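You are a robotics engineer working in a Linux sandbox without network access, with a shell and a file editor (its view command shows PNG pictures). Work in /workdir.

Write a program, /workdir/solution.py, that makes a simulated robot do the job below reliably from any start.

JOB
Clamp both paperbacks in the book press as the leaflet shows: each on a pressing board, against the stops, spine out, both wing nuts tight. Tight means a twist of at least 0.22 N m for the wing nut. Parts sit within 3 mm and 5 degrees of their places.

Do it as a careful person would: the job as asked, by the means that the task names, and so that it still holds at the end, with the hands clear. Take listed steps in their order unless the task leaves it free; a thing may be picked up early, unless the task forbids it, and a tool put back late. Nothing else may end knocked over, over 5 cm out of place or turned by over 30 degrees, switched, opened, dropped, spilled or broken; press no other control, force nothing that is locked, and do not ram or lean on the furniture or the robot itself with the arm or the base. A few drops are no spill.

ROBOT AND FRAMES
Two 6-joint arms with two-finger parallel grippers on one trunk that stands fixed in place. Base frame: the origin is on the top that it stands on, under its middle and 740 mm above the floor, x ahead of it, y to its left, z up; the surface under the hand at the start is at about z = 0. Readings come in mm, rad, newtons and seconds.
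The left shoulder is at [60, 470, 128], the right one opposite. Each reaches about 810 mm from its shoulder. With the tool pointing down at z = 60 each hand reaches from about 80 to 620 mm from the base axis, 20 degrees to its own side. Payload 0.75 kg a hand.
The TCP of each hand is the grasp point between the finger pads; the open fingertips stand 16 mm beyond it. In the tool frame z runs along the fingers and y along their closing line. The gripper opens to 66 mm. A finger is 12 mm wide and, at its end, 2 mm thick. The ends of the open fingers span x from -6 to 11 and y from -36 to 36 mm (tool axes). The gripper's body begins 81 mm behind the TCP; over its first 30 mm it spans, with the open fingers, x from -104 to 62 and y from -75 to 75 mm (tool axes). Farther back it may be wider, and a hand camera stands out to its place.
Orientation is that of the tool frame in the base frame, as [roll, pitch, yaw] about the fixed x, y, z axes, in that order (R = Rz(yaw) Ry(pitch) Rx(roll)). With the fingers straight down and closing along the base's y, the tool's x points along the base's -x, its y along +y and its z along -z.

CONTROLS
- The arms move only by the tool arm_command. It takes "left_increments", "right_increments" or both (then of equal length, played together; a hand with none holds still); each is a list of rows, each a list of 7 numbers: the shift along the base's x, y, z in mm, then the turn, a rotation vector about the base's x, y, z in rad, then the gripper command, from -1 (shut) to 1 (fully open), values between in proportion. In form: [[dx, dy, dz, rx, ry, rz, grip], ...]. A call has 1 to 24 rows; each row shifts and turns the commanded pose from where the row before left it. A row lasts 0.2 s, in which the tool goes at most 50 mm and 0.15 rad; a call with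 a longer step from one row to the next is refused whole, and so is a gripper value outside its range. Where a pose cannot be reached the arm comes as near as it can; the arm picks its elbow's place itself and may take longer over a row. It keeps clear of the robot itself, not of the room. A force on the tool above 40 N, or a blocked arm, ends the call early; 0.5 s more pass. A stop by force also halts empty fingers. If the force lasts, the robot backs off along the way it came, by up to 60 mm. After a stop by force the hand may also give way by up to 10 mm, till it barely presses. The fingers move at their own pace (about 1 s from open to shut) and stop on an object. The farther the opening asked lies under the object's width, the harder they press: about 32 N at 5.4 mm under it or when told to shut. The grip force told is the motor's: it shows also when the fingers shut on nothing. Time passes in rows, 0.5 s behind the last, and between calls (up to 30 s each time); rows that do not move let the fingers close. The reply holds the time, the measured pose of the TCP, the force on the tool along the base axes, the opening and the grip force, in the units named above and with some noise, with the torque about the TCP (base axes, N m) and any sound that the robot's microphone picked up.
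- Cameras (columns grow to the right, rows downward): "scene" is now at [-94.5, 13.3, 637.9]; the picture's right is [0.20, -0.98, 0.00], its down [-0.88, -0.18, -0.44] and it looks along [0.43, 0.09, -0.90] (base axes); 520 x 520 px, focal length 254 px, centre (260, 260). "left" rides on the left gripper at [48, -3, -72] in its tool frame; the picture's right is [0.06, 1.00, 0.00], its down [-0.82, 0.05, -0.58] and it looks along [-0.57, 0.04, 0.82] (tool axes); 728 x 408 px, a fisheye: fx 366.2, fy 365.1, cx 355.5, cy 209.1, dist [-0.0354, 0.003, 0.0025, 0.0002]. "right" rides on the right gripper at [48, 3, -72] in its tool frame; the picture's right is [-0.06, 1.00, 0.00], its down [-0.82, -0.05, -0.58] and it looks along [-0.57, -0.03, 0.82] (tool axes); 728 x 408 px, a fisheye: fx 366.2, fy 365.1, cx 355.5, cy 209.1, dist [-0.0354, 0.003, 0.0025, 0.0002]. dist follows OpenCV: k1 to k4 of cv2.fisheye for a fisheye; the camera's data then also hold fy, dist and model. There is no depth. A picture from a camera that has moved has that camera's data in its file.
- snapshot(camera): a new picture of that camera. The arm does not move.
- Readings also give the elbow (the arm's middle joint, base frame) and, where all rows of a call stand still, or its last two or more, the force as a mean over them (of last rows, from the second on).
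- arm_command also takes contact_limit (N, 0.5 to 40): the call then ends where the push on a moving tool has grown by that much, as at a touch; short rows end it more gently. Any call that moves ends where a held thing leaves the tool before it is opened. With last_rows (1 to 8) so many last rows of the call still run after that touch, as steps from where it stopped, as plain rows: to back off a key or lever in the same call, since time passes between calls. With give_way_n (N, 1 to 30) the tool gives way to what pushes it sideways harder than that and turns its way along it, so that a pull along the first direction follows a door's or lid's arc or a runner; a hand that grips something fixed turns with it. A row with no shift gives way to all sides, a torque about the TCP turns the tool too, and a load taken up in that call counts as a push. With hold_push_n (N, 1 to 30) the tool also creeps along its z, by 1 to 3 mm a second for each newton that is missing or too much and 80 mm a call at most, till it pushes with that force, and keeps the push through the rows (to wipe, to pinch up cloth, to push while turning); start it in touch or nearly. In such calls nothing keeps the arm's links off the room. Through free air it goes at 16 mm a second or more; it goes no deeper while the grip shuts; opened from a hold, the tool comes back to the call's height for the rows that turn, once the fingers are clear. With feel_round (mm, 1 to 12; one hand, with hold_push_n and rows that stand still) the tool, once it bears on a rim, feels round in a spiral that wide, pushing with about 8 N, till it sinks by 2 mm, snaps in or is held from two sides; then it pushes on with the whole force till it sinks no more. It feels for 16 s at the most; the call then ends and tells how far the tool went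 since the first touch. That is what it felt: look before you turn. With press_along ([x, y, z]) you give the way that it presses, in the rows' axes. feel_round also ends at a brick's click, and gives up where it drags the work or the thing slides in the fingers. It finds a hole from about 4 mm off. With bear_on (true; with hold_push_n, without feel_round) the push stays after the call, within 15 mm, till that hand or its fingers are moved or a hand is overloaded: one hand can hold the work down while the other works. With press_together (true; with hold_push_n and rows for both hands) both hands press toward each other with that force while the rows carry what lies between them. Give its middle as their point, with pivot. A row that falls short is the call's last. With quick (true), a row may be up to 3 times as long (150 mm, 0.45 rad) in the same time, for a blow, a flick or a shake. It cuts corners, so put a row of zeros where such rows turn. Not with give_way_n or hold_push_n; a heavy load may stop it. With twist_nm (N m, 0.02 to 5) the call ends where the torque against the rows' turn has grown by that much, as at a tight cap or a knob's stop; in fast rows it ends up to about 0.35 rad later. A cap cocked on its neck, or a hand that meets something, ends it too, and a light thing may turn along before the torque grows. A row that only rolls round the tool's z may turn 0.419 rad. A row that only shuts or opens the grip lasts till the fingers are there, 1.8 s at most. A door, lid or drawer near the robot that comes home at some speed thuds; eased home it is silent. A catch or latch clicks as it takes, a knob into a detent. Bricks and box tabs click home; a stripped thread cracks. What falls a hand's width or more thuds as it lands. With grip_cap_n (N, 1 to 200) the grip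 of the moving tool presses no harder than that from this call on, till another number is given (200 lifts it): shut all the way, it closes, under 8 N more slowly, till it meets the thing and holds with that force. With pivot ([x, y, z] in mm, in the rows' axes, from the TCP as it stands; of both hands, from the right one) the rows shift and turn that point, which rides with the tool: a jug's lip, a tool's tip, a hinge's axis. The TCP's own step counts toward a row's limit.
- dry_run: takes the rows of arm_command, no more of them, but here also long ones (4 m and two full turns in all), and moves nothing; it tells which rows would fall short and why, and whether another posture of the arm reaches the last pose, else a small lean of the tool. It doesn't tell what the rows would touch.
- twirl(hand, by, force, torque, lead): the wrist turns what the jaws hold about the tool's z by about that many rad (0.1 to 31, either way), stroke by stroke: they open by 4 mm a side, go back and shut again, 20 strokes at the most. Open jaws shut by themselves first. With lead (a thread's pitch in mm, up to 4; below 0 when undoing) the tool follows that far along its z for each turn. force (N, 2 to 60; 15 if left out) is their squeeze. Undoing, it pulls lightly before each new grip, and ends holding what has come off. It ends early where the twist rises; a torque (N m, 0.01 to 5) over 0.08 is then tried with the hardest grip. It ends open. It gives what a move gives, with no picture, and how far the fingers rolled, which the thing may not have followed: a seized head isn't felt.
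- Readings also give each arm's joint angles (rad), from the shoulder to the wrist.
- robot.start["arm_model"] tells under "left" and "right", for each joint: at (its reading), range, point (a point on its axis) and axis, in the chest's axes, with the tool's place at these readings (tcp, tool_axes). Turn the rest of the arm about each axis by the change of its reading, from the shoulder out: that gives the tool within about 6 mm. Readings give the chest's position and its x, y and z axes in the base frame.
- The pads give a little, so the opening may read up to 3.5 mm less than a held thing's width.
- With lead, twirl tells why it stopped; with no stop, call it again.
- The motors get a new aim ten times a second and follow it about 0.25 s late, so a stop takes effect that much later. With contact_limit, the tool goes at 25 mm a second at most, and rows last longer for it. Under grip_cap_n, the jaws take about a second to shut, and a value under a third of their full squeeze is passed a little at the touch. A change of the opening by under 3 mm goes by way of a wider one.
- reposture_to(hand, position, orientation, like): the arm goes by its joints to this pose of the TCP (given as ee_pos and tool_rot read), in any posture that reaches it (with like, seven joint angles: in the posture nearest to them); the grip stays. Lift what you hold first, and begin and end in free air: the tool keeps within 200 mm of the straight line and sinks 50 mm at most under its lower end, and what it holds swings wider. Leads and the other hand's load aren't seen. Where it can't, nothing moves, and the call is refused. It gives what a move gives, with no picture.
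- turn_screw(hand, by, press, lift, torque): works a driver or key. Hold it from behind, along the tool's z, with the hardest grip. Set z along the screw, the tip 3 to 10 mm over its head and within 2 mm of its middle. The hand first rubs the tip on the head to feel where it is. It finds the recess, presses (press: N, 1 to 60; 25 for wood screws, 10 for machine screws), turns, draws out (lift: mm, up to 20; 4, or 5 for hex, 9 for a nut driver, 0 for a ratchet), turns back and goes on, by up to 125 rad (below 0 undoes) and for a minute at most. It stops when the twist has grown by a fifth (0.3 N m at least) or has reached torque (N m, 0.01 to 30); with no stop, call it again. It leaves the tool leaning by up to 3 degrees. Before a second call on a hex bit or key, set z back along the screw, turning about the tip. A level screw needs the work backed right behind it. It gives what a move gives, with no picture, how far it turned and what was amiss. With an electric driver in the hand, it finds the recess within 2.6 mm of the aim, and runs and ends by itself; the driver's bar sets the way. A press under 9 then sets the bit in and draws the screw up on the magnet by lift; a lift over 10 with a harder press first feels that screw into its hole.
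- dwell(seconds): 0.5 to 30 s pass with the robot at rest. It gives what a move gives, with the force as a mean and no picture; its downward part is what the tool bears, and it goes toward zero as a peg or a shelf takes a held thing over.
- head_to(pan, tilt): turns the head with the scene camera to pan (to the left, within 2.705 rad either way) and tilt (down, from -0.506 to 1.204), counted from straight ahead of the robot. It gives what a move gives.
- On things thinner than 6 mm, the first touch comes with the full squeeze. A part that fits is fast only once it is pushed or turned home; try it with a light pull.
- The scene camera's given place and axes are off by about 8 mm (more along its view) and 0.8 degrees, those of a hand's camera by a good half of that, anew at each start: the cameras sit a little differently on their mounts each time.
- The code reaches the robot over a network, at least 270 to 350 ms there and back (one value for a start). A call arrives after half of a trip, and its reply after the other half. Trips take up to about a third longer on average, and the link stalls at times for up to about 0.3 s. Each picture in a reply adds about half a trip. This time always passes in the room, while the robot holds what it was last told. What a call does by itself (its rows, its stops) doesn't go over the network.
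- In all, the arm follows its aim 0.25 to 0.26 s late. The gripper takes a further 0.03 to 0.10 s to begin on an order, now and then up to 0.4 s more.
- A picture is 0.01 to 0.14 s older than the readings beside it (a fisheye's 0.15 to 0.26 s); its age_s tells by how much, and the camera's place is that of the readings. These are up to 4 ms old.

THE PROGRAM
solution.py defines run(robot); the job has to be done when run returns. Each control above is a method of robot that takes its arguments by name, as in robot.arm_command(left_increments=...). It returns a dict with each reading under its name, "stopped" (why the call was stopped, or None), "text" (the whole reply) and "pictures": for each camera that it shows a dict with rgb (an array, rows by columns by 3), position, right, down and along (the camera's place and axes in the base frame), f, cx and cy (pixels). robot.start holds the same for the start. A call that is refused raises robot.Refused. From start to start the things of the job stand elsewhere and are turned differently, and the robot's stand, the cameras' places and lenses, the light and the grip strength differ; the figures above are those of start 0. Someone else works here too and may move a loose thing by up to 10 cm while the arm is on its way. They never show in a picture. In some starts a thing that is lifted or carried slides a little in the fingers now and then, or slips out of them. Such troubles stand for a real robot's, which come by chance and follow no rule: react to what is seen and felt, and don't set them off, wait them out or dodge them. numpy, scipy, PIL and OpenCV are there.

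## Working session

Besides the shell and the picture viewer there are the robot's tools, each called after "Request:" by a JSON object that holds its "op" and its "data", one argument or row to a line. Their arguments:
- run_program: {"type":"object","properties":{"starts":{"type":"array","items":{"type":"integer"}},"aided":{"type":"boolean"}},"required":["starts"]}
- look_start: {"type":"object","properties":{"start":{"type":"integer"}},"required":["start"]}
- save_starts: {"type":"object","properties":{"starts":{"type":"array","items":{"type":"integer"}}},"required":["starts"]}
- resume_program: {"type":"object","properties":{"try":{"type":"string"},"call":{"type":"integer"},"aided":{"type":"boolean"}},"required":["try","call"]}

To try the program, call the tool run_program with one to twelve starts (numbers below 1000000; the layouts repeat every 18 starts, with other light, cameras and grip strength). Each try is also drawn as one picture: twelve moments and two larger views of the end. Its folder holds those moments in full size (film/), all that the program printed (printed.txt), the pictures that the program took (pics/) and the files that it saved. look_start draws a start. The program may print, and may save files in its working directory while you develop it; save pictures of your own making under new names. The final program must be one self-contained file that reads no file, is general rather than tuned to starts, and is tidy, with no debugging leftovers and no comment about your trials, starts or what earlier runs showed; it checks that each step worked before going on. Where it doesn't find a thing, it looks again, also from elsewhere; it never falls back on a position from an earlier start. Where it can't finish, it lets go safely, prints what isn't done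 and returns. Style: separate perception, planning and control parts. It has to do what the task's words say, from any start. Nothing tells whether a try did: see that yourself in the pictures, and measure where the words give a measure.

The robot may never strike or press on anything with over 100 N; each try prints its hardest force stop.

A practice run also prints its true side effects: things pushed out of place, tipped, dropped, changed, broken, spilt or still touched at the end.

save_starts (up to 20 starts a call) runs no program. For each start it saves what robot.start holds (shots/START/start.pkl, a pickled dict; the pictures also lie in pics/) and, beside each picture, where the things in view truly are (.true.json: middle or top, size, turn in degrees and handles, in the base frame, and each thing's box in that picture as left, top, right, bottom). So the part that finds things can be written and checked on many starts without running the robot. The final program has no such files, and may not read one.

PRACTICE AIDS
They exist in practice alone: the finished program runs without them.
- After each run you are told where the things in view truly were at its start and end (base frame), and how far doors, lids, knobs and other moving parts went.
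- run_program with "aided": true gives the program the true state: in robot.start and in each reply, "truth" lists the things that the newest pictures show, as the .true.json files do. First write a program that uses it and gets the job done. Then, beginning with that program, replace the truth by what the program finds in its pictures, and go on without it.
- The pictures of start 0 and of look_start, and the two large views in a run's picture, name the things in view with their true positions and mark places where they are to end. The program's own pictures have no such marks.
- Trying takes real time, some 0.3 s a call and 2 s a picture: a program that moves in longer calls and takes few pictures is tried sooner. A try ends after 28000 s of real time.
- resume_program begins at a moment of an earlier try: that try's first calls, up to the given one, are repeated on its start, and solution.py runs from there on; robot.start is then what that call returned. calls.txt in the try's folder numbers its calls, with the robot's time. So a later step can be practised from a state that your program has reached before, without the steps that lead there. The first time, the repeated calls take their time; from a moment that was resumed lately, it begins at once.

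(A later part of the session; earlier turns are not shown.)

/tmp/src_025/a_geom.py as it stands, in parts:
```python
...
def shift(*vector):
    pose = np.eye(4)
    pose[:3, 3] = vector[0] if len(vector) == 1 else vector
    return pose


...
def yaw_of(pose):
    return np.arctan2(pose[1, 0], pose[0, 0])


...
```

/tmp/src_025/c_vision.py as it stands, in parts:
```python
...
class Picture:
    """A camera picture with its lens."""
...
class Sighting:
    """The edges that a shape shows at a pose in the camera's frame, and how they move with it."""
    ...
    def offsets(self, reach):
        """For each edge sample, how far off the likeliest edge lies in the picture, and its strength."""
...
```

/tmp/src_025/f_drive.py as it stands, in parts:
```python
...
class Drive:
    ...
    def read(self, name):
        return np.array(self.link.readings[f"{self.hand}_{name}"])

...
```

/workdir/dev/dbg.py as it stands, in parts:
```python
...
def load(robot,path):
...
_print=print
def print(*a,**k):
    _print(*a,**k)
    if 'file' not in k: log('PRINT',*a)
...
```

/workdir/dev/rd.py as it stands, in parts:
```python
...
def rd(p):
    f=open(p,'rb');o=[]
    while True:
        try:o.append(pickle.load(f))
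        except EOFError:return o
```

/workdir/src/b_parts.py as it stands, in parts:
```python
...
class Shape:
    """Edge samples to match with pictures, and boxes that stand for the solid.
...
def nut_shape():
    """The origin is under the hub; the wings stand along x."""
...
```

```bash
cd /workdir && python - <<'E'
import json,glob
for s in range(18):
    T={}
    for f in glob.glob(f'/workdir/shots/{s}/pics/*.true.json'):
        for t in json.load(open(f))['things']: T[(t['name'],tuple(t['centre']))]=t
    print(s,[(t['centre'],t['yaw'],t['tilt']) for t in T.values() if t['name']=='wing nut'],[(t['centre'][:2],t['yaw']) for t in T.values() if t['name']=='press parts holder'])
E
awk '/STEP 6/,0' runs/027_start47/log.txt | sed -E 's/ +/ /g' | grep -vE "see scene|see .* (pressing|pink|green|platen|press|parts)" | cut -c1-190 | head -60
```

```text
0 [([300.0, -273.0, 20.0], 11.0, 0), ([396.0, -305.0, 20.0], -133.0, 0)] [([289.0, -204.0], -93.0)]
1 [([372.0, -249.0, 20.0], 60.0, 0), ([459.0, -239.0, 20.0], -152.0, 0)] [([355.0, -170.0], -90.0)]
2 [([393.0, -184.0, 20.0], 78.0, 0), ([488.0, -191.0, 20.0], -136.0, 0)] [([354.0, -154.0], -89.0)]
3 [([339.0, -272.0, 20.0], 91.0, 0), ([571.0, -229.0, 12.0], -12.0, 0)] [([341.0, -174.0], -93.0)]
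4 [([340.0, -220.0, 20.0], 61.0, 0), ([619.0, -202.0, 12.0], 177.0, 0)] [([353.0, -163.0], -91.0)]
5 [([370.0, -323.0, 20.0], 33.0, 0), ([547.0, -304.0, 12.0], -75.0, 0)] [([355.0, -220.0], -90.0)]
6 [([368.0, -329.0, 20.0], -90.0, 0), ([431.0, -313.0, 20.0], 0.0, 0)] [([353.0, -269.0], -90.0)]
7 [([373.0, -268.0, 20.0], 86.0, 0), ([418.0, -261.0, 20.0], -51.0, 0)] [([355.0, -170.0], -90.0)]
8 [([356.0, -257.0, 20.0], 19.0, 0), ([474.0, -252.0, 20.0], -36.0, 0)] [([355.0, -170.0], -90.0)]
9 [([387.0, -373.0, 20.0], 136.0, 0), ([495.0, -334.0, 20.0], -56.0, 0)] [([356.0, -270.0], -90.0)]
10 [([344.0, -260.0, 20.0], -113.0, 0), ([484.0, -271.0, 20.0], 144.0, 0)] [([355.0, -170.0], -90.0)]
11 [([342.0, -204.0, 20.0], 10.0, 0), ([521.0, -218.0, 7.0], -104.0, 117)] [([351.0, -154.0], -90.0)]
12 [([379.0, -242.0, 20.0], -114.0, 0), ([479.0, -245.0, 20.0], -146.0, 0)] [([347.0, -153.0], -90.0)]
13 [([369.0, -201.0, 20.0], -105.0, 0), ([519.0, -219.0, 7.0], 66.0, 117)] [([355.0, -170.0], -90.0)]
14 [([309.0, -225.0, 20.0], -92.0, 0), ([418.0, -200.0, 20.0], -93.0, 0)] [([296.0, -164.0], -92.0)]
15 [([355.0, -204.0, 20.0], 68.0, 0), ([477.0, -198.0, 20.0], 35.0, 0)] [([355.0, -170.0], -90.0)]
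16 [([353.0, -207.0, 20.0], 144.0, 0), ([474.0, -241.0, 20.0], -54.0, 0)] [([355.0, -170.0], -90.0)]
17 [([370.0, -280.0, 20.0], -90.0, 0), ([484.0, -269.0, 20.0], -136.0, 0)] [([355.0, -220.0], -90.0)]
[332] STEP 6 screw_on t 801.3 cpu 120
[332] SAVED step6 call 332
[337] EXAMINE [('wing ', [347, -202, 18], -170, np.float64(1.0)), ('wing ', [526, -214, 10], 76, np.float64(-0.43))]
[337] PLAN wing nut places 0 0.1s ('right', 'grasp', [9], 'final', array([232. , 103.7, 128. , -0.3, -0.1, 145.4]))
[340] see right wing nut OK (150 0.90 0.62) chi 4 d [ 1.2 1.7 0.6 -0.6 -0.9 -0.5] at [ 346.2 -202.6 18.9] yaw -169.9 up [-0.6 -0.4 57.3] 
[342] see right wing nut OK (150 0.77 0.53) chi 2 d [ 1. 0.3 0.7 -0.3 0.1 -0. ] at [ 345.6 -202.1 18.4] yaw -170.0 up [-0.5 -0.6 57.3] 
[344] see right wing nut OK (153 0.79 0.46) chi 2 d [-0.2 0.8 0.4 0. 0.4 -0.2] at [ 345.8 -202.3 18.5] yaw -170.1 up [-0.7 -0.7 57.3] 
[348] see right wing nut OK (89 0.92 0.90) chi 5 d [ 0. 0.4 2.9 -0.9 2.2 -0.9] at [ 342.5 -203.4 57.3] yaw -171.4 up [-2.1 -1.9 57.2] held [-0.4 0.6 2.5 -0.8 2.1 -1. ]
[348] hold right at [ 343.3 -208.2 66.7] F [-1.9 -0.6 -9.7] T [ 0.06 -0.39 -0.24] gap 41.8 32.9
[353] see right wing nut OK (95 0.80 0.66) chi 1 d [-0.1 -0.1 0.7 -0.1 0.4 0.1] at [230.7 102.9 185. ] yaw 145.5 up [-0.6 0.4 57.3] held [-0.5 0.6 2.9 -0.9 2.4 -0.9]
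[353] hold right at [231.3 98.8 193.1] F [ -5. -16.9 -4.6] T [-0.24 -0.03 -0.09] gap 41.8 32.9
[353] in press wing nut [ 87.8 0.5 172.9 0.6 0.5 -30. ] 
[358] see right wing nut OK (89 0.84 0.68) chi 2 d [-0.1 0. 0.7 -0.1 0.5 0.2] at [232.9 101.8 155.1] yaw 145.6 up [-0.5 0.6 57.3] held [-0.6 0.6 3.3 -0.9 2.6 -0.8]
[358] hold right at [230.6 97.7 164.6] F [ 4.3 19.3 1.7] T [-0.42 0.05 -0.07] gap 41.8 33.0
[358] in press wing nut [ 88.6 1.6 144.9 0.2 0.3 -29.5] 
[364] see right wing nut OK (111 0.79 0.34) chi 6 d [ 0. 0.7 0.2 4.9 -0.1 0.4] at [231.1 103.3 143.3] yaw 145.6 up [ 2.4 3.7 57.1] held [-0.5 2.2 3.4 3.9 2.5 -0.6]
[364] hold right at [229.8 99.7 151.7] F [ -4.6 -19.9 -3.1] T [ 0.5 -0.12 0.06] gap 41.8 32.7
[364] in press wing nut [ 90.4 0.9 132.1 4.7 -1.3 -30. ] 
[370] see right wing nut OK (111 0.79 0.40) chi 2 d [-0.2 -0. -0.3 0.5 -0.1 0.5] at [229.7 102.4 141.9] yaw 146.0 up [-0.1 0.7 57.3] held [-0.7 2.3 3.2 4.4 2.6 -0.2]
[370] hold right at [228.7 98.8 150.5] F [ -3.2 -14.3 -6.4] T [ 0.5 -0.16 0.14] gap 42.0 32.9
[370] in press wing nut [ 90.5 0.7 131. 0.8 0.2 -29.3] 
[374] see right wing nut OK (148 0.82 0.30) chi 0 d [-0.6 -0.2 -0. -0.8 0.6 0.3] at [232.2 103.1 139. ] yaw 146.4 up [-1.1 -0.4 57.3] 
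[374] INSPECT wing nut True [ 90. -0.2 127.2 -0.4 0.7 -28.9]
[379] see left wing nut OK (126 0.79 0.39) chi 1 d [-0.2 0.2 0.6 0.4 -0.1 0.1] at [231.6 103.4 138.3] yaw 146.5 up [-0.8 -0. 57.3] 
[379] INSPECT wing nut True [ 89.8 0.1 127.6 -0. 0.7 -28.9]
[384] TURN 0 left lean 0 limit None False level 127.1 off [0.6 0.6 9.7] 195:0.07 173:-0.02
[386] see left wing nut OK (126 0.84 0.50) chi 2 d [-0.5 -0.3 1.3 0.1 0.5 -4.7] at [231.7 103.2 138.3] yaw -1.4 up [-0.6 0.1 57.3] 
[386] INSPECT wing nut True [ 89.9 0. 127.4 -0.6 0.1 -176.8]
[391] TURN 0 left lean 0 limit None False level 126.8 off [ 0.1 -0.4 11.8] 228:0.05 206:-0.07
[393] see left wing nut OK (126 0.78 0.50) chi 1 d [ 0. 0.1 0.9 0. -0.2 -8.5] at [231.7 103.3 137.9] yaw 173.9 up [-0.5 0.1 57.3] 
[393] INSPECT wing nut True [ 90. 0. 126.9 0.1 0.2 -1.5]
[398] TURN 0 left lean 0 limit None False level 126.3 off [ 0.5 -0.3 11.8] 223:0.07 201:-0.07
[400] see left wing nut OK (126 0.76 0.49) chi 1 d [-0.7 0.4 0.8 0.2 0.2 -5.9] at [231.6 103.3 137.4] yaw -3.4 up [-0.3 -0. 57.3] 
[400] INSPECT wing nut True [ 90. 0. 126.5 -0.3 0. -178.8]
[405] TURN 0 left lean 0 limit None False level 125.9 off [ 0.1 0. 13. ] 225:0.05 203:-0.03
[407] see left wing nut OK (126 0.76 0.51) chi 1 d [ 0.1 0. 0.4 -0.2 -0.1 -7.4] at [231.6 103.3 137. ] yaw 176.2 up [-0.3 -0.1 57.3] 
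[407] INSPECT wing nut True [ 90.1 -0. 126.1 -0.1 0.1 0.8]
[412] TURN 0 left lean 0 limit None False level 125.5 off [ 0.3 0.5 12.1] 225:0.02 203:-0.05
[414] see left wing nut OK (126 0.74 0.48) (112 0.79 0.57) chi 2 d [-0.5 0.4 0.7 0.1 0.3 -8.5] at [231.5 103.3 136.5] yaw -5.5 up [-0.2 -0.1 57.3] 
[414] INSPECT wing nut True [ 90.2 -0. 125.5 -0.2 0.1 179.2]
[419] TURN 0 left lean 0 limit None False level 124.9 off [-0.4 0.8 12. ] 223:0.03 201:0.01
[422] see left wing nut OK (126 0.76 0.53) chi 0 d [ 0.4 -0.1 0.2 0. -0.1 -5.6] at [231.5 103.3 136. ] yaw 177.6 up [-0.1 -0.1 57.3] 
[422] INSPECT wing nut True [ 90.2 -0. 125. -0. -0.2 2.3]
[427] TURN 0 left lean 0 limit None False level 124.4 off [-0.1 -0.4 10.2] 226:0.05 204:-0.05
[430] see left wing nut OK (126 0.81 0.51) chi 0 d [-0.2 0.2 0.4 0. 0.1 -3.3] at [231.5 103.4 135.4] yaw -0.1 up [-0. -0.1 57.3] 
[430] INSPECT wing nut True [ 90.2 0. 124.4 0.3 -0.1 -175.5]
[435] TURN 0 left lean 0 limit None False level 123.8 off [-0.5 0.1 12.4] 229:0.06 207:-0.05
[438] see left wing nut OK (126 0.81 0.51) chi 1 d [ 0.8 0.2 0.7 -0.2 -0.1 -2.7] at [231.4 103.3 134.9] yaw 179.7 up [-0.1 -0.2 57.3] 
[438] INSPECT wing nut True [ 90.2 -0.1 123.9 -0.2 -0.3 4.4]
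[443] TURN 0 left lean 0 limit None False level 123.3 off [-0.8 1.1 11.9] 229:0.10 207:-0.07
[445] see left wing nut OK (126 0.75 0.50) chi 1 d [-0.3 -0. 0.6 -0.2 -0.1 -6.7] at [231.4 103.4 134.3] yaw -4.3 up [-0.1 -0.1 57.3] 
[445] INSPECT wing nut True [ 90.2 -0. 123.4 0.3 -0.1 -179.7]
[450] TURN 0 left lean 0 limit None False level 122.8 off [-0.6 -0.8 11.6] 226:0.08 203:-0.05
[450] STEP 7 screw_on t 1107.0 cpu 157
[450] SAVED step7 call 450
[450] PLAN wing nut places 0 0.0s None
[454] SCAN [('parts', [355, -153, 15], -90), ('leafl', [634, 164, 133], -90), ('press', [322, 96, 67], 175), ('wing ', [526, -216, 9], 76)]
[454] PLAN wing nut places 3548 2.3s ('right', 'grasp', [21], 'via', array([100. , -90. , 12.5, 66.1, 114.5, 70.2]))
[458] see right wing nut OK (140 0.75 0.49) chi 2 d [-0.8 -0.4 -2.1 -1.6 -1.5 0. ] at [ 523.8 -215.8 9.8] yaw 75.0 up [ 50.4 -13.5 -23.7] 
[460] see right wing nut OK (101 0.70 0.60) (92 0.71 0.62) chi 1 d [-0.4 0.4 -0.3 0.5 -0.3 -0.1] at [ 524.6 -215.8 9.5] yaw 74.7 up [ 50.2 -13.8 -24. ] 
```

```bash
cd /workdir && awk '/STEP 7/,0' runs/027_start47/log.txt | sed -E 's/ +/ /g' | grep -vE "see scene|see .* (pressing|pink|green|platen|press|parts)" | cut -c1-200 | sed -n 5,60p; ls runs/02*_start{11,13,29,31,49} -d 2>/dev/null; for r in runs/025_start29 runs/025_start31; do echo $r; awk '/STEP 6/,0' $r/log.txt | grep -E "PLAN|PRINT|hold|STEP" | sed -E 's/ +/ /g' | cut -c1-150 | head -30; done
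```

```text
[454] PLAN wing nut places 3548 2.3s ('right', 'grasp', [21], 'via', array([100. , -90. , 12.5, 66.1, 114.5, 70.2]))
[458] see right wing nut OK (140 0.75 0.49) chi 2 d [-0.8 -0.4 -2.1 -1.6 -1.5 0. ] at [ 523.8 -215.8 9.8] yaw 75.0 up [ 50.4 -13.5 -23.7] 
[460] see right wing nut OK (101 0.70 0.60) (92 0.71 0.62) chi 1 d [-0.4 0.4 -0.3 0.5 -0.3 -0.1] at [ 524.6 -215.8 9.5] yaw 74.7 up [ 50.2 -13.8 -24. ] 
[462] see right wing nut OK (92 0.65 0.61) (131 0.56 0.58) chi 1 d [-0.3 0.6 -0.1 1. -0.1 -0. ] at [ 524.8 -215.8 9.7] yaw 74.7 up [ 49.9 -13.7 -24.5] 
[468] see right wing nut OK (84 0.56 0.36) (84 0.61 0.36) chi 2 d [-0. 0.1 -0.5 3. 1.1 -0.5] at [ 521.6 -217. 42.3] yaw 76.3 up [ 48.9 -12.2 -27.2] held [-0.3 1.2 -1.9 2.6 1.1 -0.3]
[468] hold right at [ 526.7 -218.2 51.3] F [-3.9 -1.1 -8.7] T [ 0.14 -0.41 0.01] gap 42.1 33.6
[471] see right wing nut OK (86 0.62 0.23) (82 0.70 0.32) chi 3 d [-0.3 -0.3 0.1 1.4 -0.1 0.8] at [108.4 -80.6 57.7] yaw 119.0 up [ 44.2 25.3 -26.3] held [-0.4 1.2 -1.9 3.4 1. 0.3]
[471] hold right at [112.7 -78.2 67. ] F [1.1 3. 6.4] T [-0.44 0.06 -0.03] gap 42.0 32.8
[476] see right wing nut OK (137 0.66 0.61) (138 0.64 0.60) chi 0 d [ 0.3 0.4 -0.4 -0.4 -0.3 -0. ] at [109. -84.3 7.7] yaw 119.7 up [ 44.4 25.3 -25.8] 
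[476] PLAN wing nut places 0 0.1s ('left', 'grasp', [11], 'final', array([411. , 88.8, 128.8, 0.1, -0.2, -34.6]))
[482] see left wing nut OK (140 0.75 0.43) chi 3 d [-1.2 0.3 1.9 -0.6 0.4 -0.1] at [109.8 -84.4 7.6] yaw 119.9 up [ 44.4 25.5 -25.6] 
[484] see left wing nut OK (144 0.55 0.40) (154 0.66 0.42) chi 22 d [0.1 0.2 1.5 5. 0.9 0.7] at [110.2 -85.3 7.8] yaw 120.0 up [ 43.5 25.3 -27.4] 
[486] see left wing nut FAIL (150 0.55 0.41) (156 0.60 0.38) chi 2 d [-0. 0.3 0.1 0.7 0.4 0.1] at [110.1 -85.3 7.7] yaw 120.1 up [ 43.5 25.3 -27.4] 
[490] SCAN [('parts', [355, -153, 15], -90), ('leafl', [634, 164, 133], -90), ('press', [322, 96, 67], 175), ('wing ', [108, -86, 12], 122)]
[493] EXAMINE [('wing ', [231, 103, 134], -178, np.float64(1.0))]
[496] SCAN [('parts', [355, -153, 15], -90), ('leafl', [634, 164, 133], -90), ('press', [322, 96, 67], 175), ('wing ', [110, -87, 7], 121)]
[498] EXAMINE [('wing ', [231, 103, 134], -178, np.float64(1.0))]
[501] SCAN [('parts', [355, -153, 15], -90), ('leafl', [634, 164, 133], -85), ('press', [322, 96, 67], 175), ('wing ', [109, -86, 10], 119)]
[503] EXAMINE [('wing ', [232, 103, 134], -178, np.float64(1.0))]
[506] SCAN [('parts', [355, -153, 15], -90), ('leafl', [642, 164, 133], -85), ('press', [322, 96, 67], 175), ('wing ', [112, -86, 3], 121)]
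[508] EXAMINE [('wing ', [232, 103, 134], -178, np.float64(1.0))]
[512] EXAMINE [('wing ', [232, 103, 134], -178, np.float64(1.0))]
[515] EXAMINE [('wing ', [232, 103, 134], -178, np.float64(1.0))]
[518] EXAMINE [('wing ', [232, 103, 134], -178, np.float64(1.0))]
[521] EXAMINE [('wing ', [232, 103, 134], -178, np.float64(1.0))]
[524] EXAMINE [('wing ', [232, 103, 134], -178, np.float64(1.0))]
[526] EXAMINE [('wing ', [232, 103, 134], -178, np.float64(1.0))]
[529] EXAMINE [('wing ', [232, 103, 134], -178, np.float64(1.0)), ('wing ', [107, -75, 2], 122, np.float64(-0.51))]
[529] PLAN wing nut places 0 0.0s None
[532] SCAN [('parts', [355, -153, 15], -90), ('leafl', [634, 164, 133], -90), ('press', [322, 96, 67], 175), ('wing ', [109, -86, 8], 122)]
[534] EXAMINE [('wing ', [232, 103, 134], -178, np.float64(1.0))]
[537] SCAN [('parts', [355, -153, 15], -90), ('leafl', [634, 164, 133], -90), ('press', [322, 96, 67], 175), ('wing ', [106, -87, 23], -53)]
[539] EXAMINE [('wing ', [232, 103, 134], -178, np.float64(1.0))]
[542] SCAN [('parts', [355, -153, 15], -90), ('leafl', [634, 164, 133], -85), ('press', [322, 96, 67], 175), ('wing ', [109, -86, 16], 127)]
[544] EXAMINE [('wing ', [232, 103, 134], -178, np.float64(1.0))]
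[547] SCAN [('parts', [355, -153, 15], -90), ('leafl', [642, 164, 133], -85), ('press', [322, 96, 67], 175), ('wing ', [106, -87, 19], 124)]
[549] EXAMINE [('wing ', [232, 103, 134], -178, np.float64(1.0))]
[552] EXAMINE [('wing ', [232, 103, 134], -178, np.float64(1.0))]
[555] EXAMINE [('wing ', [232, 103, 134], -178, np.float64(1.0))]
[558] EXAMINE [('wing ', [232, 103, 134], -178, np.float64(1.0))]
[561] EXAMINE [('wing ', [232, 103, 134], -178, np.float64(1.0))]
[564] EXAMINE [('wing ', [232, 103, 134], -178, np.float64(1.0))]
[566] EXAMINE [('wing ', [232, 103, 134], -178, np.float64(1.0))]
[569] EXAMINE [('wing ', [232, 103, 134], -178, np.float64(1.0)), ('wing ', [107, -80, 3], 125, np.float64(-0.43))]
[569] PLAN wing nut places 3311 1.7s None
[569] PRINT Trouble: no hand can bring the wing nut to its place.
[569] CLEAR left at [267.7 497.9 301.3] F [ 4.7 -0.3 -3.8] T [-0.03 -0.27 0.02] gap 65.8 0.1
[570] CLEAR right at [ 262.8 -407.1 197.4] F [3.7 0.5 2.9] T [ 0.03 0.18 -0.05] gap 66.0 0.1
[576] SCAN [('parts', [355, -153, 15], -90), ('leafl', [634, 164, 133], -90), ('press', [322, 96, 67], 175), ('wing ', [102, -86, 28], -68)]
[578] EXAMINE [('wing ', [232, 103, 134], -178, np.float64(1.0))]
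[581] SCAN [('parts', [355, -153, 15], -90), ('leafl', [634, 164, 133], -90), ('press', [322, 96, 67], 175), ('wing ', [104, -86, 23], 122)]
[583] EXAMINE [('wing ', [232, 103, 134], -178, np.float64(1.0))]
[586] SCAN [('parts', [355, -153, 15], -90), ('leafl', [634, 164, 133], -85), ('press', [322, 96, 67], 175), ('wing ', [108, -86, 19], 129)]
[588] EXAMINE [('wing ', [232, 103, 134], -178, np.float64(1.0))]
[591] SCAN [('parts', [355, -153, 15], -90), ('leafl', [642, 164, 133], -85), ('press', [322, 96, 67], 175), ('wing ', [110, -85, 8], 118)]
[593] EXAMINE [('wing ', [232, 103, 134], -178, np.float64(1.0))]
runs/025_start29
runs/025_start31
runs/026_start29
runs/027_start49
runs/025_start29
[368] STEP 6 screw_on t 932.6 cpu 188
[373] PLAN wing nut places 0 0.1s None
[396] PLAN wing nut places 3404 4.0s ('right', 'grasp', [21], 'via', array([100. , -90. , 12.5, 66.1, 114.5, 70.2]))
[400] see right parts holder OK (368 0.96 0.71) chi 12 d [ 0.2 -2. -0.7 0.9 -0.2 -0.2] at [ 354.4 -152. 15.3] yaw -89.6 up [-0.2 0.1 57.3] 
[402] see right parts holder OK (231 0.86 0.35) chi 2 d [-0.3 -0. -0.2 0.3 -0.1 -0.1] at [ 354.2 -152. 15.4] yaw -89.6 up [-0.3 0.1 57.3] 
[404] see right parts holder FAIL (111 0.78 0.01) chi 1 d [-0.1 -0.2 -0.2 0.1 0. -0.1] at [ 354.1 -152. 15.4] yaw -89.6 up [-0.3 0.1 57.3] 
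[408] hold right at [ 526.4 -216.7 48.7] F [-4.6 -1.7 -9.2] T [ 0.15 -0.39 0.03] gap 41.9 33.1
[411] hold right at [115.7 -81.7 67. ] F [1.4 3.1 6.5] T [-0.39 0.1 -0.03] gap 41.9 32.5
[417] PLAN wing nut places 0 0.1s ('left', 'grasp', [11], 'final', array([231.9, 103.7, 128.2, -0.1, -0.3, 100.3]))
[423] see left parts holder OK (103 0.95 0.80) chi 2 d [-0.5 0.6 -0.5 0.3 0.1 -0.1] at [ 354.3 -152.2 15.2] yaw -89.7 up [-0.3 0.1 57.3] 
[425] see left parts holder OK (41 0.71 0.46) chi 1 d [ 0.8 -0.1 -0. 0.2 0.1 -0.2] at [ 354.4 -152.3 15.1] yaw -89.7 up [-0.4 0. 57.3] 
[427] see left parts holder FAIL (20 0.55 0.19) chi 2 d [ 0.1 0.1 0.2 0. 0.1 -0.2] at [ 354.4 -152.3 15.1] yaw -89.7 up [-0.4 0. 57.3] 
[432] hold left at [121.7 -72.5 42.3] F [-0.4 0.2 -8.8] T [-0.32 -0.12 0.2 ] gap 42.1 32.8
[436] hold left at [215.9 102.1 202.5] F [-0.1 4. 3.2] T [ 0.05 -0.16 0.17] gap 42.1 33.3
[440] hold left at [219.6 102.2 166.5] F [ 0.7 -2.1 -6.5] T [-0.04 0.25 -0.32] gap 42.1 33.2
[446] hold left at [219. 102. 153.7] F [-0.8 -4.8 -0.4] T [ 0.03 -0.36 0.19] gap 42.1 32.7
[452] hold left at [220.7 100.1 153.9] F [-1.4 -6.6 -2.7] T [ 0.14 -0.19 0.32] gap 42.1 32.9
[456] hold left at [217.9 101.1 152. ] F [ -2.4 -12.4 -5.8] T [ 0.13 -0.2 0.34] gap 42.1 32.6
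[543] STEP 7 screw_on t 1424.4 cpu 302
[543] PLAN wing nut places 0 0.1s None
[546] PLAN wing nut places 3441 2.7s ('right', 'grasp', [0], 'via', array([130., 0., 0., 0., 0., 60.]))
[549] see right parts holder OK (118 0.97 0.95) chi 3 d [ 0.5 -0.1 0.6 -0.3 0. 0.1] at [ 354.4 -152.3 15.2] yaw -89.7 up [-0.3 0. 57.3] 
[551] see right parts holder OK (123 0.92 0.96) chi 2 d [-0.3 -0.2 0.8 0.1 -0. 0.1] at [ 354.4 -152.3 15.3] yaw -89.7 up [-0.3 0. 57.3] 
[553] see right parts holder OK (112 0.89 0.96) chi 3 d [-0.2 -0.2 0.8 0.1 0.1 0.1] at [ 354.4 -152.3 15.4] yaw -89.7 up [-0.3 0. 57.3] 
[557] hold right at [ 341.4 -206.3 66. ] F [-2.5 -1.2 -8.9] T [ 0.28 -0.36 -0.01] gap 41.8 32.7
[560] hold right at [135.6 -0.2 62.6] F [ -2.8 -17.4 -0.4] T [-0.42 -0.01 0. ] gap 41.8 33.2
[567] PLAN wing nut places 0 0.1s ('left', 'grasp', [4], 'final', array([ 410.9, 88.8, 128.8, 0.3, -0.1, -109.7]))
[571] see left parts holder OK (224 0.87 0.66) chi 1 d [ 0. 0. -1.1 0.2 0. 0. ] at [ 354.5 -152.4 15.3] yaw -89.7 up [-0.4 0. 57.3] 
[573] see left parts holder OK (113 0.83 0.28) chi 1 d [ 0.2 0.2 0.4 0.2 -0.3 0. ] at [ 354.5 -152.4 15.3] yaw -89.7 up [-0.4 0.1 57.3] 
[575] see left parts holder OK (77 0.82 0.18) chi 2 d [ 0. 0.5 1. 0.2 -0.3 0.1] at [ 354.5 -152.4 15.3] yaw -89.7 up [-0.4 0.1 57.3] 
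runs/025_start31
[371] STEP 6 screw_on t 1007.0 cpu 192
[375] PLAN wing nut places 0 0.1s ('right', 'grasp', [6], 'final', array([195.6, 93.8, 128.1, -0.2, 0.1, -37.4]))
[379] see right parts holder OK (375 0.93 0.82) chi 2 d [ 0.1 1.3 0. 0.1 -0.1 -0.2] at [ 360.7 -170.4 15. ] yaw -89.7 up [-0. 0. 57.3] 
[381] see right parts holder OK (274 0.88 0.87) chi 1 d [-0. -0.2 -0.4 0. -0. 0.1] at [ 360.7 -170.3 14.9] yaw -89.7 up [-0. 0. 57.3] 
[383] see right parts holder OK (231 0.86 0.86) chi 0 d [-0.1 -0.1 -0.1 0. 0.1 -0. ] at [ 360.7 -170.3 14.9] yaw -89.7 up [-0. 0. 57.3] 
[389] hold right at [ 372.8 -202.2 66.5] F [-3.3 -1.8 -8.4] T [ 0.25 -0.34 -0.19] gap 41.5 33.1
[392] hold right at [195.2 91.4 202.1] F [ -2.3 -18.7 -5.3] T [-0.4 0.16 -0.07] gap 41.5 33.1
[397] hold right at [197. 95.2 168.6] F [ 2.5 22. 3.9] T [-0.29 -0.02 -0.07] gap 41.5 32.6
[402] hold right at [195.4 94.1 154.7] F [0.9 5.9 4.1] T [-0.37 0.22 -0.06] gap 41.5 33.2
[469] STEP 7 screw_on t 1270.1 cpu 240
[469] PLAN wing nut places 0 0.1s None
[490] PLAN wing nut places 3534 2.4s None
[490] PRINT Trouble: no hand can bring the wing nut to its place.
[494] PLAN wing nut places 0 0.2s None
[512] PLAN wing nut places 3497 1.9s None
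[512] PRINT Trouble: no hand can bring the wing nut to its place.
[516] PLAN wing nut places 0 0.1s None
[532] PLAN wing nut places 3494 3.5s ('right', 'grasp', [21], 'via', array([130. , -30. , 12.5, 88.7, 88.7, 54.3]))
[536] see right parts holder OK (411 0.94 0.67) chi 1 d [-0.9 -0.6 0.3 -0. -0.1 -0.1] at [ 358.1 -170. 14.8] yaw -89.8 up [-0. 0.1 57.3] 
[538] see right parts holder OK (302 0.82 0.28) chi 0 d [ 0. 0.1 -0. 0.1 0.1 0. ] at [ 358.1 -170. 14.9] yaw -89.8 up [-0. 0.1 57.3] 
[540] see right parts holder OK (162 0.73 0.15) chi 0 d [ 0.1 -0. -0.1 0.1 -0. 0. ] at [ 358. -170. 14.9] yaw -89.8 up [-0. 0.1 57.3] 
[544] hold right at [ 522.9 -220.8 46.1] F [-4.1 -2.7 -9.5] T [ 0.24 -0.35 -0.01] gap 41.8 32.9
[547] hold right at [141.9 -29. 66.3] F [ -3.5 -14.2 0. ] T [-0.42 0.13 -0.04] gap 41.8 33.0
[553] PLAN wing nut places 0 0.1s ('left', 'grasp', [11], 'final', array([336.7, 204. , 127.5, -0.1, 0.2, -22.5]))
[558] see left parts holder OK (66 0.82 0.41) chi 6 d [-0.4 2.4 0.8 -0.1 -0.4 0. ] at [ 358.6 -170. 14.8] yaw -89.8 up [-0. 0.1 57.3] 
[560] see left parts holder OK (38 0.74 0.64) chi 2 d [ 0.4 0.2 -0.4 -0. 0.5 0.1] at [ 358.6 -170.1 14.9] yaw -89.8 up [-0. 0.1 57.3] 
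[562] see left parts holder OK (27 0.81 0.61) chi 1 d [ 0. 0.2 0.1 -0. 0.3 -0.1] at [ 358.6 -170.1 14.9] yaw -89.8 up [-0. 0. 57.3] 
[568] hold left at [152.2 -24. 43. ] F [-0.9 2. -8. ] T [-0.28 -0.05 0.17] gap 41.7 32.9
[572] hold left at [340.3 217.1 200.8] F [ 3.3 -1.4 5.1] T [-0.04 0.06 -0.35] gap 41.7 33.3
[577] hold left at [341.8 215.9 166.2] F [13. -3.1 -5.9] T [ 0.32 -0.09 0.12] gap 41.7 33.3
```

```bash
cd /workdir && cat dev/n4.py | head -30; cat dev/rd.py; ls runs/027_start47/pics | head -5; ls runs/027_start47/pics | wc -l; grep -n "def find" -A3 dev/dbg.py
```

```text
import sys;args=sys.argv[1:];__name__='x'
exec(open('/workdir/dev/rematch.py').read())
SH['parts holder']=rack_shape()
rng=np.random.default_rng(0);C=[]
for run in sorted(os.path.basename(d) for d in glob.glob('/workdir/runs/027_start*')+glob.glob('/workdir/runs/025_start*')):
    R='/workdir/runs/'+run
    if not os.path.exists(R+'/matches.pkl'): continue
    P=[f for f in sorted(glob.glob(R+'/pics/*.png'),key=lambda f:int(os.path.basename(f).split('_')[0])) if not os.path.basename(f).startswith('000')]
    ms={m['k']:m for m in rd(R+'/matches.pkl') if m['what']=='wing nut' and m['name']!='scene' and m['count']>70 and m['share']>0.45 and m['contrast']>0.25}
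    ms=list(ms.values());ms=ms[:4]+[ms[i] for i in rng.permutation(len(ms))[:5]]+([m for m in ms if 450<m['n']<700][:8] if run.endswith('47') else [])
    for m in ms:
        f=P[m['k']-1];d=json.load(open(f[:-4]+'.json'));d=d.get('camera',d) if isinstance(d.get('camera'),dict) else d;d['rgb']=np.array(Image.open(f).convert('RGB'))
        p=Picture(d,m['white']);p.clear=np.float32(np.unpackbits(m['clear'])[:p.clear.size].reshape(p.clear.shape));p.tint('brass');p.colours=None
        C.append((m,p,run))
print(len(C))
# mean signed offset per edge sample
sh=nut_shape();acc=collections.defaultdict(list)
for m,p,run in C:
    s=Sighting(p,sh,m['pose']);o,st=s.offsets(2.5);mm=np.linalg.norm(m['pose'][:3,3])/366
    px=p.project(carry(m['pose'],sh.edges[:,:3]))
    for a,b,c,out,cl in zip(s.pixels,o,st,s.outline,s.clear):
        if cl: acc[int(np.linalg.norm(px-a,axis=1).argmin())].append((b*mm,c,out,abs(b)<1 and c>.2))
def group(e):
    x,y,z=e[:3];r=np.hypot(x,y)
    if r<5: return 'hole z%.0f'%z
    if abs(r-8)<.2 and abs(e[5])<.1 and (z<.1 or abs(z-11.6)<.05): return 'hub rim z%.0f'%z
    if abs(r-8)<.1 and abs(e[5])>.9: return 'hub side'
    if abs(e[4])>.9: return 'wing across'
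    return 'wing %4.1f %4.1f'%(round(abs(x)/1)*1,round(z/1)*1)
G=collections.defaultdict(list)
import pickle,numpy as np
np.set_printoptions(suppress=True,precision=2,linewidth=200)
def rd(p):
    f=open(p,'rb');o=[]
    while True:
        try:o.append(pickle.load(f))
        except EOFError:return o
000_left.json
000_left.png
000_right.json
000_right.png
000_scene.json
524
```

```bash
cd /workdir && cat > dev/n5.py <<'E'
import sys;args=sys.argv[1:];__name__='x'
exec(open('/workdir/dev/rematch.py').read())
sh=nut_shape()
def stats(p,T,sc):
    s=Sighting(p,sh,T,sc);o,st=s.offsets(1.2);hit=(abs(o)<1)&(st>.2*st.max(initial=1e-6));b=s.outline&s.clear
    return hit[b].mean() if b.any() else 0,hit[s.clear&~b].mean() if (s.clear&~b).any() else 0,b.sum()
for run in args:
    R='/workdir/runs/'+run;P=[f for f in sorted(glob.glob(R+'/pics/*.png'),key=lambda f:int(os.path.basename(f).split('_')[0])) if not os.path.basename(f).startswith('000')]
    G=collections.defaultdict(list)
    for m in rd(R+'/matches.pkl'):
        if m['colour']=='brass' and m['what'] is None and m['name']!='scene': G[m['k']].append(m)
    for k in list(G)[:16]:
        m=G[k][0];f=P[k-1];d=json.load(open(f[:-4]+'.json'));d=d.get('camera',d) if isinstance(d.get('camera'),dict) else d;d['rgb']=np.array(Image.open(f).convert('RGB'))
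        p=Picture(d,m['white']);p.clear=np.float32(np.unpackbits(m['clear'])[:p.clear.size].reshape(p.clear.shape));cam=p.given_pose;o=''
        seen=[]
        for m in sorted(G[k],key=lambda m:-m['share']*m['contrast']*min(m['count'],90)):
            sc=[]
            for b,T in m['screens']: s=Shape();s.boxes=b;sc.append((s,T))
            W=cam@m['pose']@shift(0,0,12);key=(round(W[0,3]/20),round(W[1,3]/20),round(W[2,2]),round(yaw_of(W)%np.pi/.5))
            if key in seen or len(seen)>3: continue
            seen.append(key);a,b,n=stats(p,m['pose'],sc)
            o+=' | %4.0f %4.0f %3.0f u%4.1f n%3d s%.2f o%.2f c%.2f'%(*W[:3,3],W[2,2],m['count'],m['share'],a,m['contrast'])
        _print(run[-2:],m['n'],o)
E
python dev/n5.py 027_start47 025_start31 025_start29 027_start43 027_start41 | cut -c1-210
```

```text
47 337  |  340 -208   8 u 1.0 n150 s0.80 o0.86 c0.55 |  521 -227  -9 u-0.5 n154 s0.77 o0.87 c0.47 |  492 -223  10 u-0.5 n157 s0.66 o0.62 c0.26 |  514 -224   1 u 1.0 n143 s0.38 o0.38 c0.25
47 486  |  113  -90  17 u-0.5 n140 s0.51 o0.62 c0.46 |  109  -97  50 u 1.0 n121 s0.18 o0.21 c0.19 |  116  -82  28 u-0.5 n144 s0.26 o0.28 c0.10 |  110  -91  25 u 1.0 n151 s0.17 o0.17 c0.12
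47 493  |  104  -90  -4 u-0.5 n153 s0.69 o0.84 c0.49 |  103  -90  -2 u-0.5 n153 s0.70 o0.84 c0.44 |   97  -92  24 u 1.0 n159 s0.27 o0.25 c0.31 |  105  -90  22 u-0.5 n157 s0.33 o0.36 c0.18
47 498  |  104  -90  -4 u-0.4 n153 s0.58 o0.60 c0.48 |  103  -90  -0 u-0.5 n153 s0.65 o0.77 c0.41 |  105  -90  24 u-0.5 n153 s0.32 o0.39 c0.19 |   97  -92  26 u 1.0 n158 s0.30 o0.37 c0.17
47 503  |  103  -90  -2 u-0.5 n153 s0.67 o0.80 c0.45 |  103  -90  -1 u-0.5 n155 s0.68 o0.83 c0.39 |  104  -90  25 u-0.5 n153 s0.30 o0.35 c0.22 |   96  -93  23 u 1.0 n159 s0.31 o0.35 c0.17
47 508  |  103  -90  -1 u-0.5 n153 s0.68 o0.82 c0.46 |  102  -89   7 u-0.5 n153 s0.57 o0.59 c0.24 |   96  -93  20 u 1.0 n152 s0.36 o0.48 c0.26 |  105  -90  20 u-0.5 n157 s0.34 o0.37 c0.19
47 512  |  129   12  48 u-0.4 n 18 s0.83 o0.78 c0.37 |  136   11  50 u-0.4 n 26 s0.81 o0.82 c0.26 |  114    3  43 u 1.0 n 25 s0.48 o0.65 c0.39 |  115   -4  31 u-0.4 n 18 s0.67 o0.75 c0.39
47 515  |  221   94 134 u 1.0 n 78 s0.81 o0.80 c0.42 |  220   98 127 u-0.5 n 89 s0.34 o0.35 c0.19 |  217   89 133 u-0.4 n135 s0.35 o0.30 c0.18 |  222   98 129 u-0.5 n 91 s0.36 o0.34 c0.16
47 518  |  122  -91  15 u 1.0 n115 s0.51 o0.46 c0.30 |  189 -149  57 u 1.0 n136 s0.52 o0.39 c0.29 |  119  -83   5 u-0.5 n113 s0.62 o0.76 c0.23 |  139 -110  21 u-0.4 n139 s0.49 o0.49 c0.28
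47 521  |  273  248   3 u-0.4 n 12 s1.00 o1.00 c0.17 |  279  245   2 u-0.5 n 34 s0.59 o0.57 c0.06 |  275  221  21 u-0.5 n 32 s0.56 o0.43 c0.06 |  278  222  21 u-0.5 n 12 s0.50 o0.56 c0.13
47 524  |   77    3  88 u 1.0 n 38 s0.50 o0.58 c0.51 |   84    7  87 u 1.0 n 32 s0.59 o0.55 c0.32 |   87   14  92 u 1.0 n 23 s0.43 o0.69 c0.59 |   37  -45  59 u 1.0 n 20 s0.75 o0.81 c0.20
47 529  |  114  -79  -1 u-0.5 n141 s0.75 o0.80 c0.34 |  126 -106  18 u-0.5 n141 s0.59 o0.62 c0.27 |  127 -108  30 u 1.0 n144 s0.48 o0.45 c0.27 |  145 -144  44 u-0.5 n142 s0.51 o0.54 c0.23
47 534  |  103  -90  -2 u-0.5 n153 s0.69 o0.82 c0.44 |  102  -89   7 u-0.5 n153 s0.59 o0.63 c0.25 |  100  -91   3 u 1.0 n152 s0.38 o0.49 c0.34 |  106  -90  22 u-0.5 n157 s0.31 o0.33 c0.24
47 539  |  104  -90  -4 u-0.5 n153 s0.67 o0.84 c0.51 |  101  -90  12 u-0.5 n153 s0.55 o0.49 c0.20 |   95  -92  30 u 1.0 n158 s0.38 o0.33 c0.26 |  105  -90  25 u-0.5 n153 s0.31 o0.39 c0.27
47 544  |  104  -90  -7 u-0.5 n153 s0.60 o0.66 c0.57 |   98  -91   8 u 1.0 n150 s0.35 o0.45 c0.36 |  105  -90  21 u-0.5 n153 s0.33 o0.36 c0.21 |   96  -92  26 u 1.0 n159 s0.28 o0.35 c0.20
47 549  |  103  -91  -4 u-0.5 n155 s0.69 o0.84 c0.50 |  101  -90   9 u-0.5 n153 s0.57 o0.55 c0.26 |   99  -92   4 u 1.0 n151 s0.40 o0.41 c0.32 |  108  -92  19 u-0.5 n158 s0.32 o0.34 c0.17
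31 375  |  374 -210  16 u 1.0 n155 s0.83 o0.87 c0.67 |  519 -229   8 u-0.5 n153 s0.70 o0.87 c0.49 |  378 -211  10 u-0.5 n157 s0.57 o0.71 c0.45 |  494 -226  24 u-0.5 n152 s0.64 o0.69 c0.27
31 479  |  625  650  34 u 1.0 n149 s0.48 o0.62 c0.22 |  620  643  66 u 1.0 n152 s0.47 o0.57 c0.12 |  725  658  13 u 1.0 n159 s0.38 o0.53 c0.13 |  692  632 135 u 1.0 n159 s0.38 o0.40 c0.04
31 490  |  116   58  52 u 1.0 n 12 s0.92 o0.86 c0.58 |   67   23   6 u 1.0 n  6 s0.83 o1.00 c0.99 |   80   22  17 u-0.5 n  8 s0.62 o0.00 c0.98 |   72   24  21 u-0.4 n 30 s0.90 o0.83 c0.16
31 502  |  649  643 133 u-0.5 n133 s0.21 o0.27 c0.25 |  647  644 133 u-0.4 n155 s0.16 o0.15 c0.21 |  653  644 128 u-0.5 n147 s0.16 o0.25 c0.20 |  649  644 132 u-0.5 n141 s0.13 o0.16 c0.17
31 512  |  113   55  57 u 1.0 n 14 s0.93 o0.86 c0.87 |  109   52  54 u 1.0 n 13 s0.92 o0.92 c0.88 |   83   35  30 u 1.0 n 14 s0.86 o0.83 c0.83 |   64    4  -1 u-0.4 n 34 s0.76 o0.96 c0.30
31 524  |  640  630 130 u 1.0 n146 s0.31 o0.34 c0.17 |  651  642 133 u-0.5 n133 s0.18 o0.22 c0.27 |  728  648  53 u 1.0 n147 s0.48 o0.53 c0.08 |  653  643 130 u-0.5 n146 s0.15 o0.20 c0.22
31 532  |  520 -228   5 u-0.5 n159 s0.80 o0.90 c0.40 |  514 -227  14 u 1.0 n157 s0.42 o0.40 c0.24 |  503 -237  28 u 1.0 n157 s0.35 o0.43 c0.22 |  505 -225  27 u 1.0 n157 s0.36 o0.39 c0.21
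29 373  |  520 -233  -2 u-0.5 n124 s0.75 o0.89 c0.75 |  337 -212  16 u 1.0 n150 s0.89 o0.87 c0.54 |  494 -230  15 u-0.5 n123 s0.76 o0.75 c0.49 |  516 -238  -3 u-0.5 n137 s0.58 o0.62 c0.36
29 387  |  325 -208  33 u 1.0 n 68 s0.87 o0.87 c0.72 |  325 -207  34 u 1.0 n 82 s0.77 o0.80 c0.67 |  318 -207  31 u 1.0 n 85 s0.76 o0.78 c0.59 |  324 -211  31 u 1.0 n 53 s0.91 o0.93 c0.72
29 393  |  353 -199  19 u 1.0 n102 s0.91 o0.93 c0.59 |  359 -212  32 u 1.0 n152 s0.77 o0.74 c0.39 |  348 -195  15 u-0.4 n 98 s0.50 o0.51 c0.52 |  353 -199  21 u 1.0 n 96 s0.56 o0.64 c0.42
29 396  |  510 -234   2 u-0.5 n161 s0.80 o0.97 c0.44 |  493 -225  16 u-0.5 n162 s0.74 o0.86 c0.36 |  504 -239  -1 u-0.5 n137 s0.60 o0.60 c0.31 |  486 -222  21 u-0.5 n150 s0.66 o0.68 c0.24
43 277  |  384 -276  10 u 1.0 n148 s0.83 o0.90 c0.74 |  434 -269   7 u 1.0 n140 s0.74 o0.84 c0.68 |  424 -269  17 u 1.0 n149 s0.72 o0.72 c0.55 |  381 -275  17 u-0.4 n152 s0.46 o0.62 c0.68
43 380  |  390 -182  11 u 1.0 n148 s0.85 o0.86 c0.58 |  387 -181  17 u 1.0 n149 s0.81 o0.84 c0.55 |  399 -181  -1 u-0.5 n108 s0.44 o0.33 c0.26 |  357 -176  50 u 1.0 n113 s0.39 o0.26 c0.28
43 389  |  392 -182   9 u 1.0 n143 s0.80 o0.81 c0.55 |  387 -181  17 u 1.0 n149 s0.79 o0.77 c0.52 |  399 -180  -2 u-0.5 n 99 s0.43 o0.30 c0.24 |  361 -176  52 u 1.0 n113 s0.30 o0.30 c0.28
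43 398  |  391 -183  10 u 1.0 n149 s0.85 o0.90 c0.58 |  389 -182  13 u 1.0 n148 s0.81 o0.80 c0.59 |  396 -180   1 u-0.5 n134 s0.35 o0.30 c0.27 |  385 -187  -1 u-0.4 n119 s0.34 o0.36 c0.26
41 297  |  374 -329   8 u 1.0 n161 s0.84 o0.83 c0.68 |  376 -329  15 u 1.0 n127 s0.47 o0.43 c0.39 |  375 -329  12 u 1.0 n127 s0.49 o0.47 c0.33 |  370 -325  -3 u-0.4 n132 s0.58 o0.50 c0.27
41 401  |  543 -300  -1 u 1.0 n158 s0.85 o0.89 c0.58 |  545 -300  -4 u-0.5 n155 s0.44 o0.59 c0.43 |  518 -289  48 u 1.0 n142 s0.34 o0.40 c0.29 |  539 -310   6 u 1.0 n144 s0.35 o0.40 c0.21
```

```bash
cd /workdir && awk '/STEP 7/,0' runs/027_start47/log.txt | sed -E 's/ +/ /g' | grep -vE "see scene|see .* (pressing|pink|green|platen|press|parts)|SCAN|EXAMINE" | cut -c1-200 | sed -n 14,50p; grep -E "EXAMINE" runs/027_start47/log.txt | tail -3 | cut -c1-200
```

```text
[482] see left wing nut OK (140 0.75 0.43) chi 3 d [-1.2 0.3 1.9 -0.6 0.4 -0.1] at [109.8 -84.4 7.6] yaw 119.9 up [ 44.4 25.5 -25.6] 
[484] see left wing nut OK (144 0.55 0.40) (154 0.66 0.42) chi 22 d [0.1 0.2 1.5 5. 0.9 0.7] at [110.2 -85.3 7.8] yaw 120.0 up [ 43.5 25.3 -27.4] 
[486] see left wing nut FAIL (150 0.55 0.41) (156 0.60 0.38) chi 2 d [-0. 0.3 0.1 0.7 0.4 0.1] at [110.1 -85.3 7.7] yaw 120.1 up [ 43.5 25.3 -27.4] 
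[529] PLAN wing nut places 0 0.0s None
[569] PLAN wing nut places 3311 1.7s None
[569] PRINT Trouble: no hand can bring the wing nut to its place.
[569] CLEAR left at [267.7 497.9 301.3] F [ 4.7 -0.3 -3.8] T [-0.03 -0.27 0.02] gap 65.8 0.1
[570] CLEAR right at [ 262.8 -407.1 197.4] F [3.7 0.5 2.9] T [ 0.03 0.18 -0.05] gap 66.0 0.1
[613] PLAN wing nut places 0 0.2s None
[648] PLAN wing nut places 3306 1.6s ('left', 'grasp', [0], 'final', array([ 412. , 88.4, 128.9, 0.3, -0.2, -109.7]))
[651] see left wing nut FAIL (151 0.05 -0.00) (150 0.04 0.00) chi 0 d [ 6. 1. -1.7 0.2 0.1 0. ] at [106.1 -12.1 60.9] yaw -146.4 up [-1.2 -4.1 57.1] 
[662] PLAN wing nut places 0 0.1s ('left', 'grasp', [20], 'final', array([412.1, 88.4, 128.9, 0.1, -0.3, -19.7]))
[667] see left wing nut OK (154 0.66 0.54) (155 0.68 0.53) chi 3 d [-1.5 -2.3 1.4 -0.1 -0.5 -0.7] at [111. -84.4 6.8] yaw 119.6 up [ 42.7 23.2 -30.4] 
[669] see left wing nut FAIL (155 0.54 0.49) (155 0.60 0.52) chi 1 d [-0.4 0.6 0.2 -0.9 0.1 0.2] at [110.7 -84.7 7.4] yaw 119.5 up [ 42.7 23.1 -30.4] 
[675] PLAN wing nut places 0 0.1s ('left', 'grasp', [20], 'final', array([412. , 88.4, 129. , 0.1, -0.3, -19.7]))
[679] see left wing nut OK (152 0.66 0.55) (155 0.65 0.51) chi 1 d [-0.6 -1.3 0.7 -0.6 0.4 0.2] at [111.3 -84.3 6.9] yaw 119.3 up [ 43.3 23.1 -29.5] 
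[681] see left wing nut FAIL (155 0.51 0.47) (158 0.56 0.47) chi 1 d [-0.3 0.2 0.1 -0.6 0.3 0.2] at [111.3 -84.6 7.3] yaw 119.2 up [ 43.4 23.1 -29.5] 
[744] PRINT Trouble: the wing nut isn't to be seen.
[744] CLEAR left at [443.7 260.8 195.6] F [14.6 -6.6 1.9] T [-0.17 -0.04 0.01] gap 65.8 0.2
[747] CLEAR right at [ 263.6 -495.8 302.2] F [4.6 0.3 1.4] T [-0.03 -0.11 -0.02] gap 66.0 0.0
[763] PLAN wing nut places 0 0.1s None
[766] PLAN wing nut places 3311 2.8s ('right', 'grasp', [10], 'via', array([ 70. , -150. , 12.5, 36.6, 136.7, 83.8]))
[769] see right wing nut OK (152 0.70 0.50) (154 0.68 0.48) chi 4 d [ 1.9 0.8 0.5 0.2 0.1 -0.3] at [110.1 -86.4 8.2] yaw 119.2 up [ 42.7 22.6 -30.9] 
[771] see right wing nut OK (154 0.70 0.53) (154 0.71 0.47) chi 1 d [-0.1 -0.3 0.1 -0.4 0.4 -0.1] at [110.1 -86.3 8. ] yaw 119.4 up [ 42.7 22.9 -30.7] 
[773] see right wing nut OK (154 0.66 0.54) (154 0.70 0.52) chi 2 d [ 0.3 0.7 0.1 -0.7 0.1 0.1] at [110.2 -86.3 8.2] yaw 119.5 up [ 42.8 23.1 -30.3] 
[777] see right wing nut OK (128 0.64 0.43) (128 0.65 0.41) chi 1 d [-0.2 0.2 -0.3 -2.1 0.9 0.6] at [109.3 -89.6 41.6] yaw 120.1 up [ 43.2 24.1 -28.9] held [-0.4 0.6 0.2 -2.1 1.1 0.8]
[777] hold right at [116.6 -84.8 50.4] F [-0.9 -2. -9.5] T [ 0.43 -0.06 0.01] gap 41.9 33.1
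[779] see right wing nut OK (128 0.63 0.40) (127 0.68 0.36) chi 0 d [ 0. 0.2 -0.2 0. 0.1 0.4] at [ 74.6 -137.2 52.5] yaw 150.0 up [ 25.4 44.5 -25.6] held [-0.4 0.7 0.1 -2. 1.2 1. ]
[779] hold right at [ 78.5 -130. 61.7] F [ 0.7 15.2 -0.7] T [-0.4 0.1 -0.05] gap 41.9 33.0
[784] see right wing nut OK (154 0.73 0.49) (154 0.75 0.49) chi 7 d [ 0.3 1.1 0.6 2.2 -0. -0.4] at [ 74.2 -140.1 7.7] yaw 150.2 up [ 25.1 43.6 -27.5] 
[784] PLAN wing nut places 0 0.1s ('left', 'grasp', [11], 'final', array([412.2, 88.2, 129. , 0.1, -0.3, -34.7]))
[789] see left wing nut OK (140 0.78 0.53) chi 3 d [-2.1 -0.9 1. -0.3 -0.5 -0.2] at [ 75. -140.5 7.4] yaw 150.0 up [ 25.4 43.5 -27.4] 
[791] see left wing nut OK (144 0.60 0.41) (148 0.68 0.42) chi 2 d [ 0.3 -0.1 0.5 0.2 -0.5 0. ] at [ 75.1 -140.9 7.4] yaw 149.7 up [ 25.6 43.3 -27.5] 
[793] see left wing nut OK (144 0.58 0.39) (156 0.65 0.37) chi 1 d [-0.2 0.2 0.5 0.6 -0.2 -0.2] at [ 75.2 -140.5 7.5] yaw 149.7 up [ 25.6 43.2 -27.6] 
[798] STOPPED arm_command stopped in row 9 (left hand): the held thing left the tool; the commanded pose is now the measured one
[798] PRINT Trouble: the left hand was stopped in row 9 (left hand): the held thing left the tool; the commanded pose is now the measured one.
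[798] CLEAR left at [ 78.7 -122.1 44.2] F [-2.1 9. -1.7] T [-0.31 -0.15 0.15] gap 0.3 17.1
[863] EXAMINE [('wing ', [233, 103, 134], -178, np.float64(1.0))]
[866] EXAMINE [('wing ', [233, 103, 134], -178, np.float64(1.0))]
[868] EXAMINE [('wing ', [233, 103, 134], -178, np.float64(1.0))]
```

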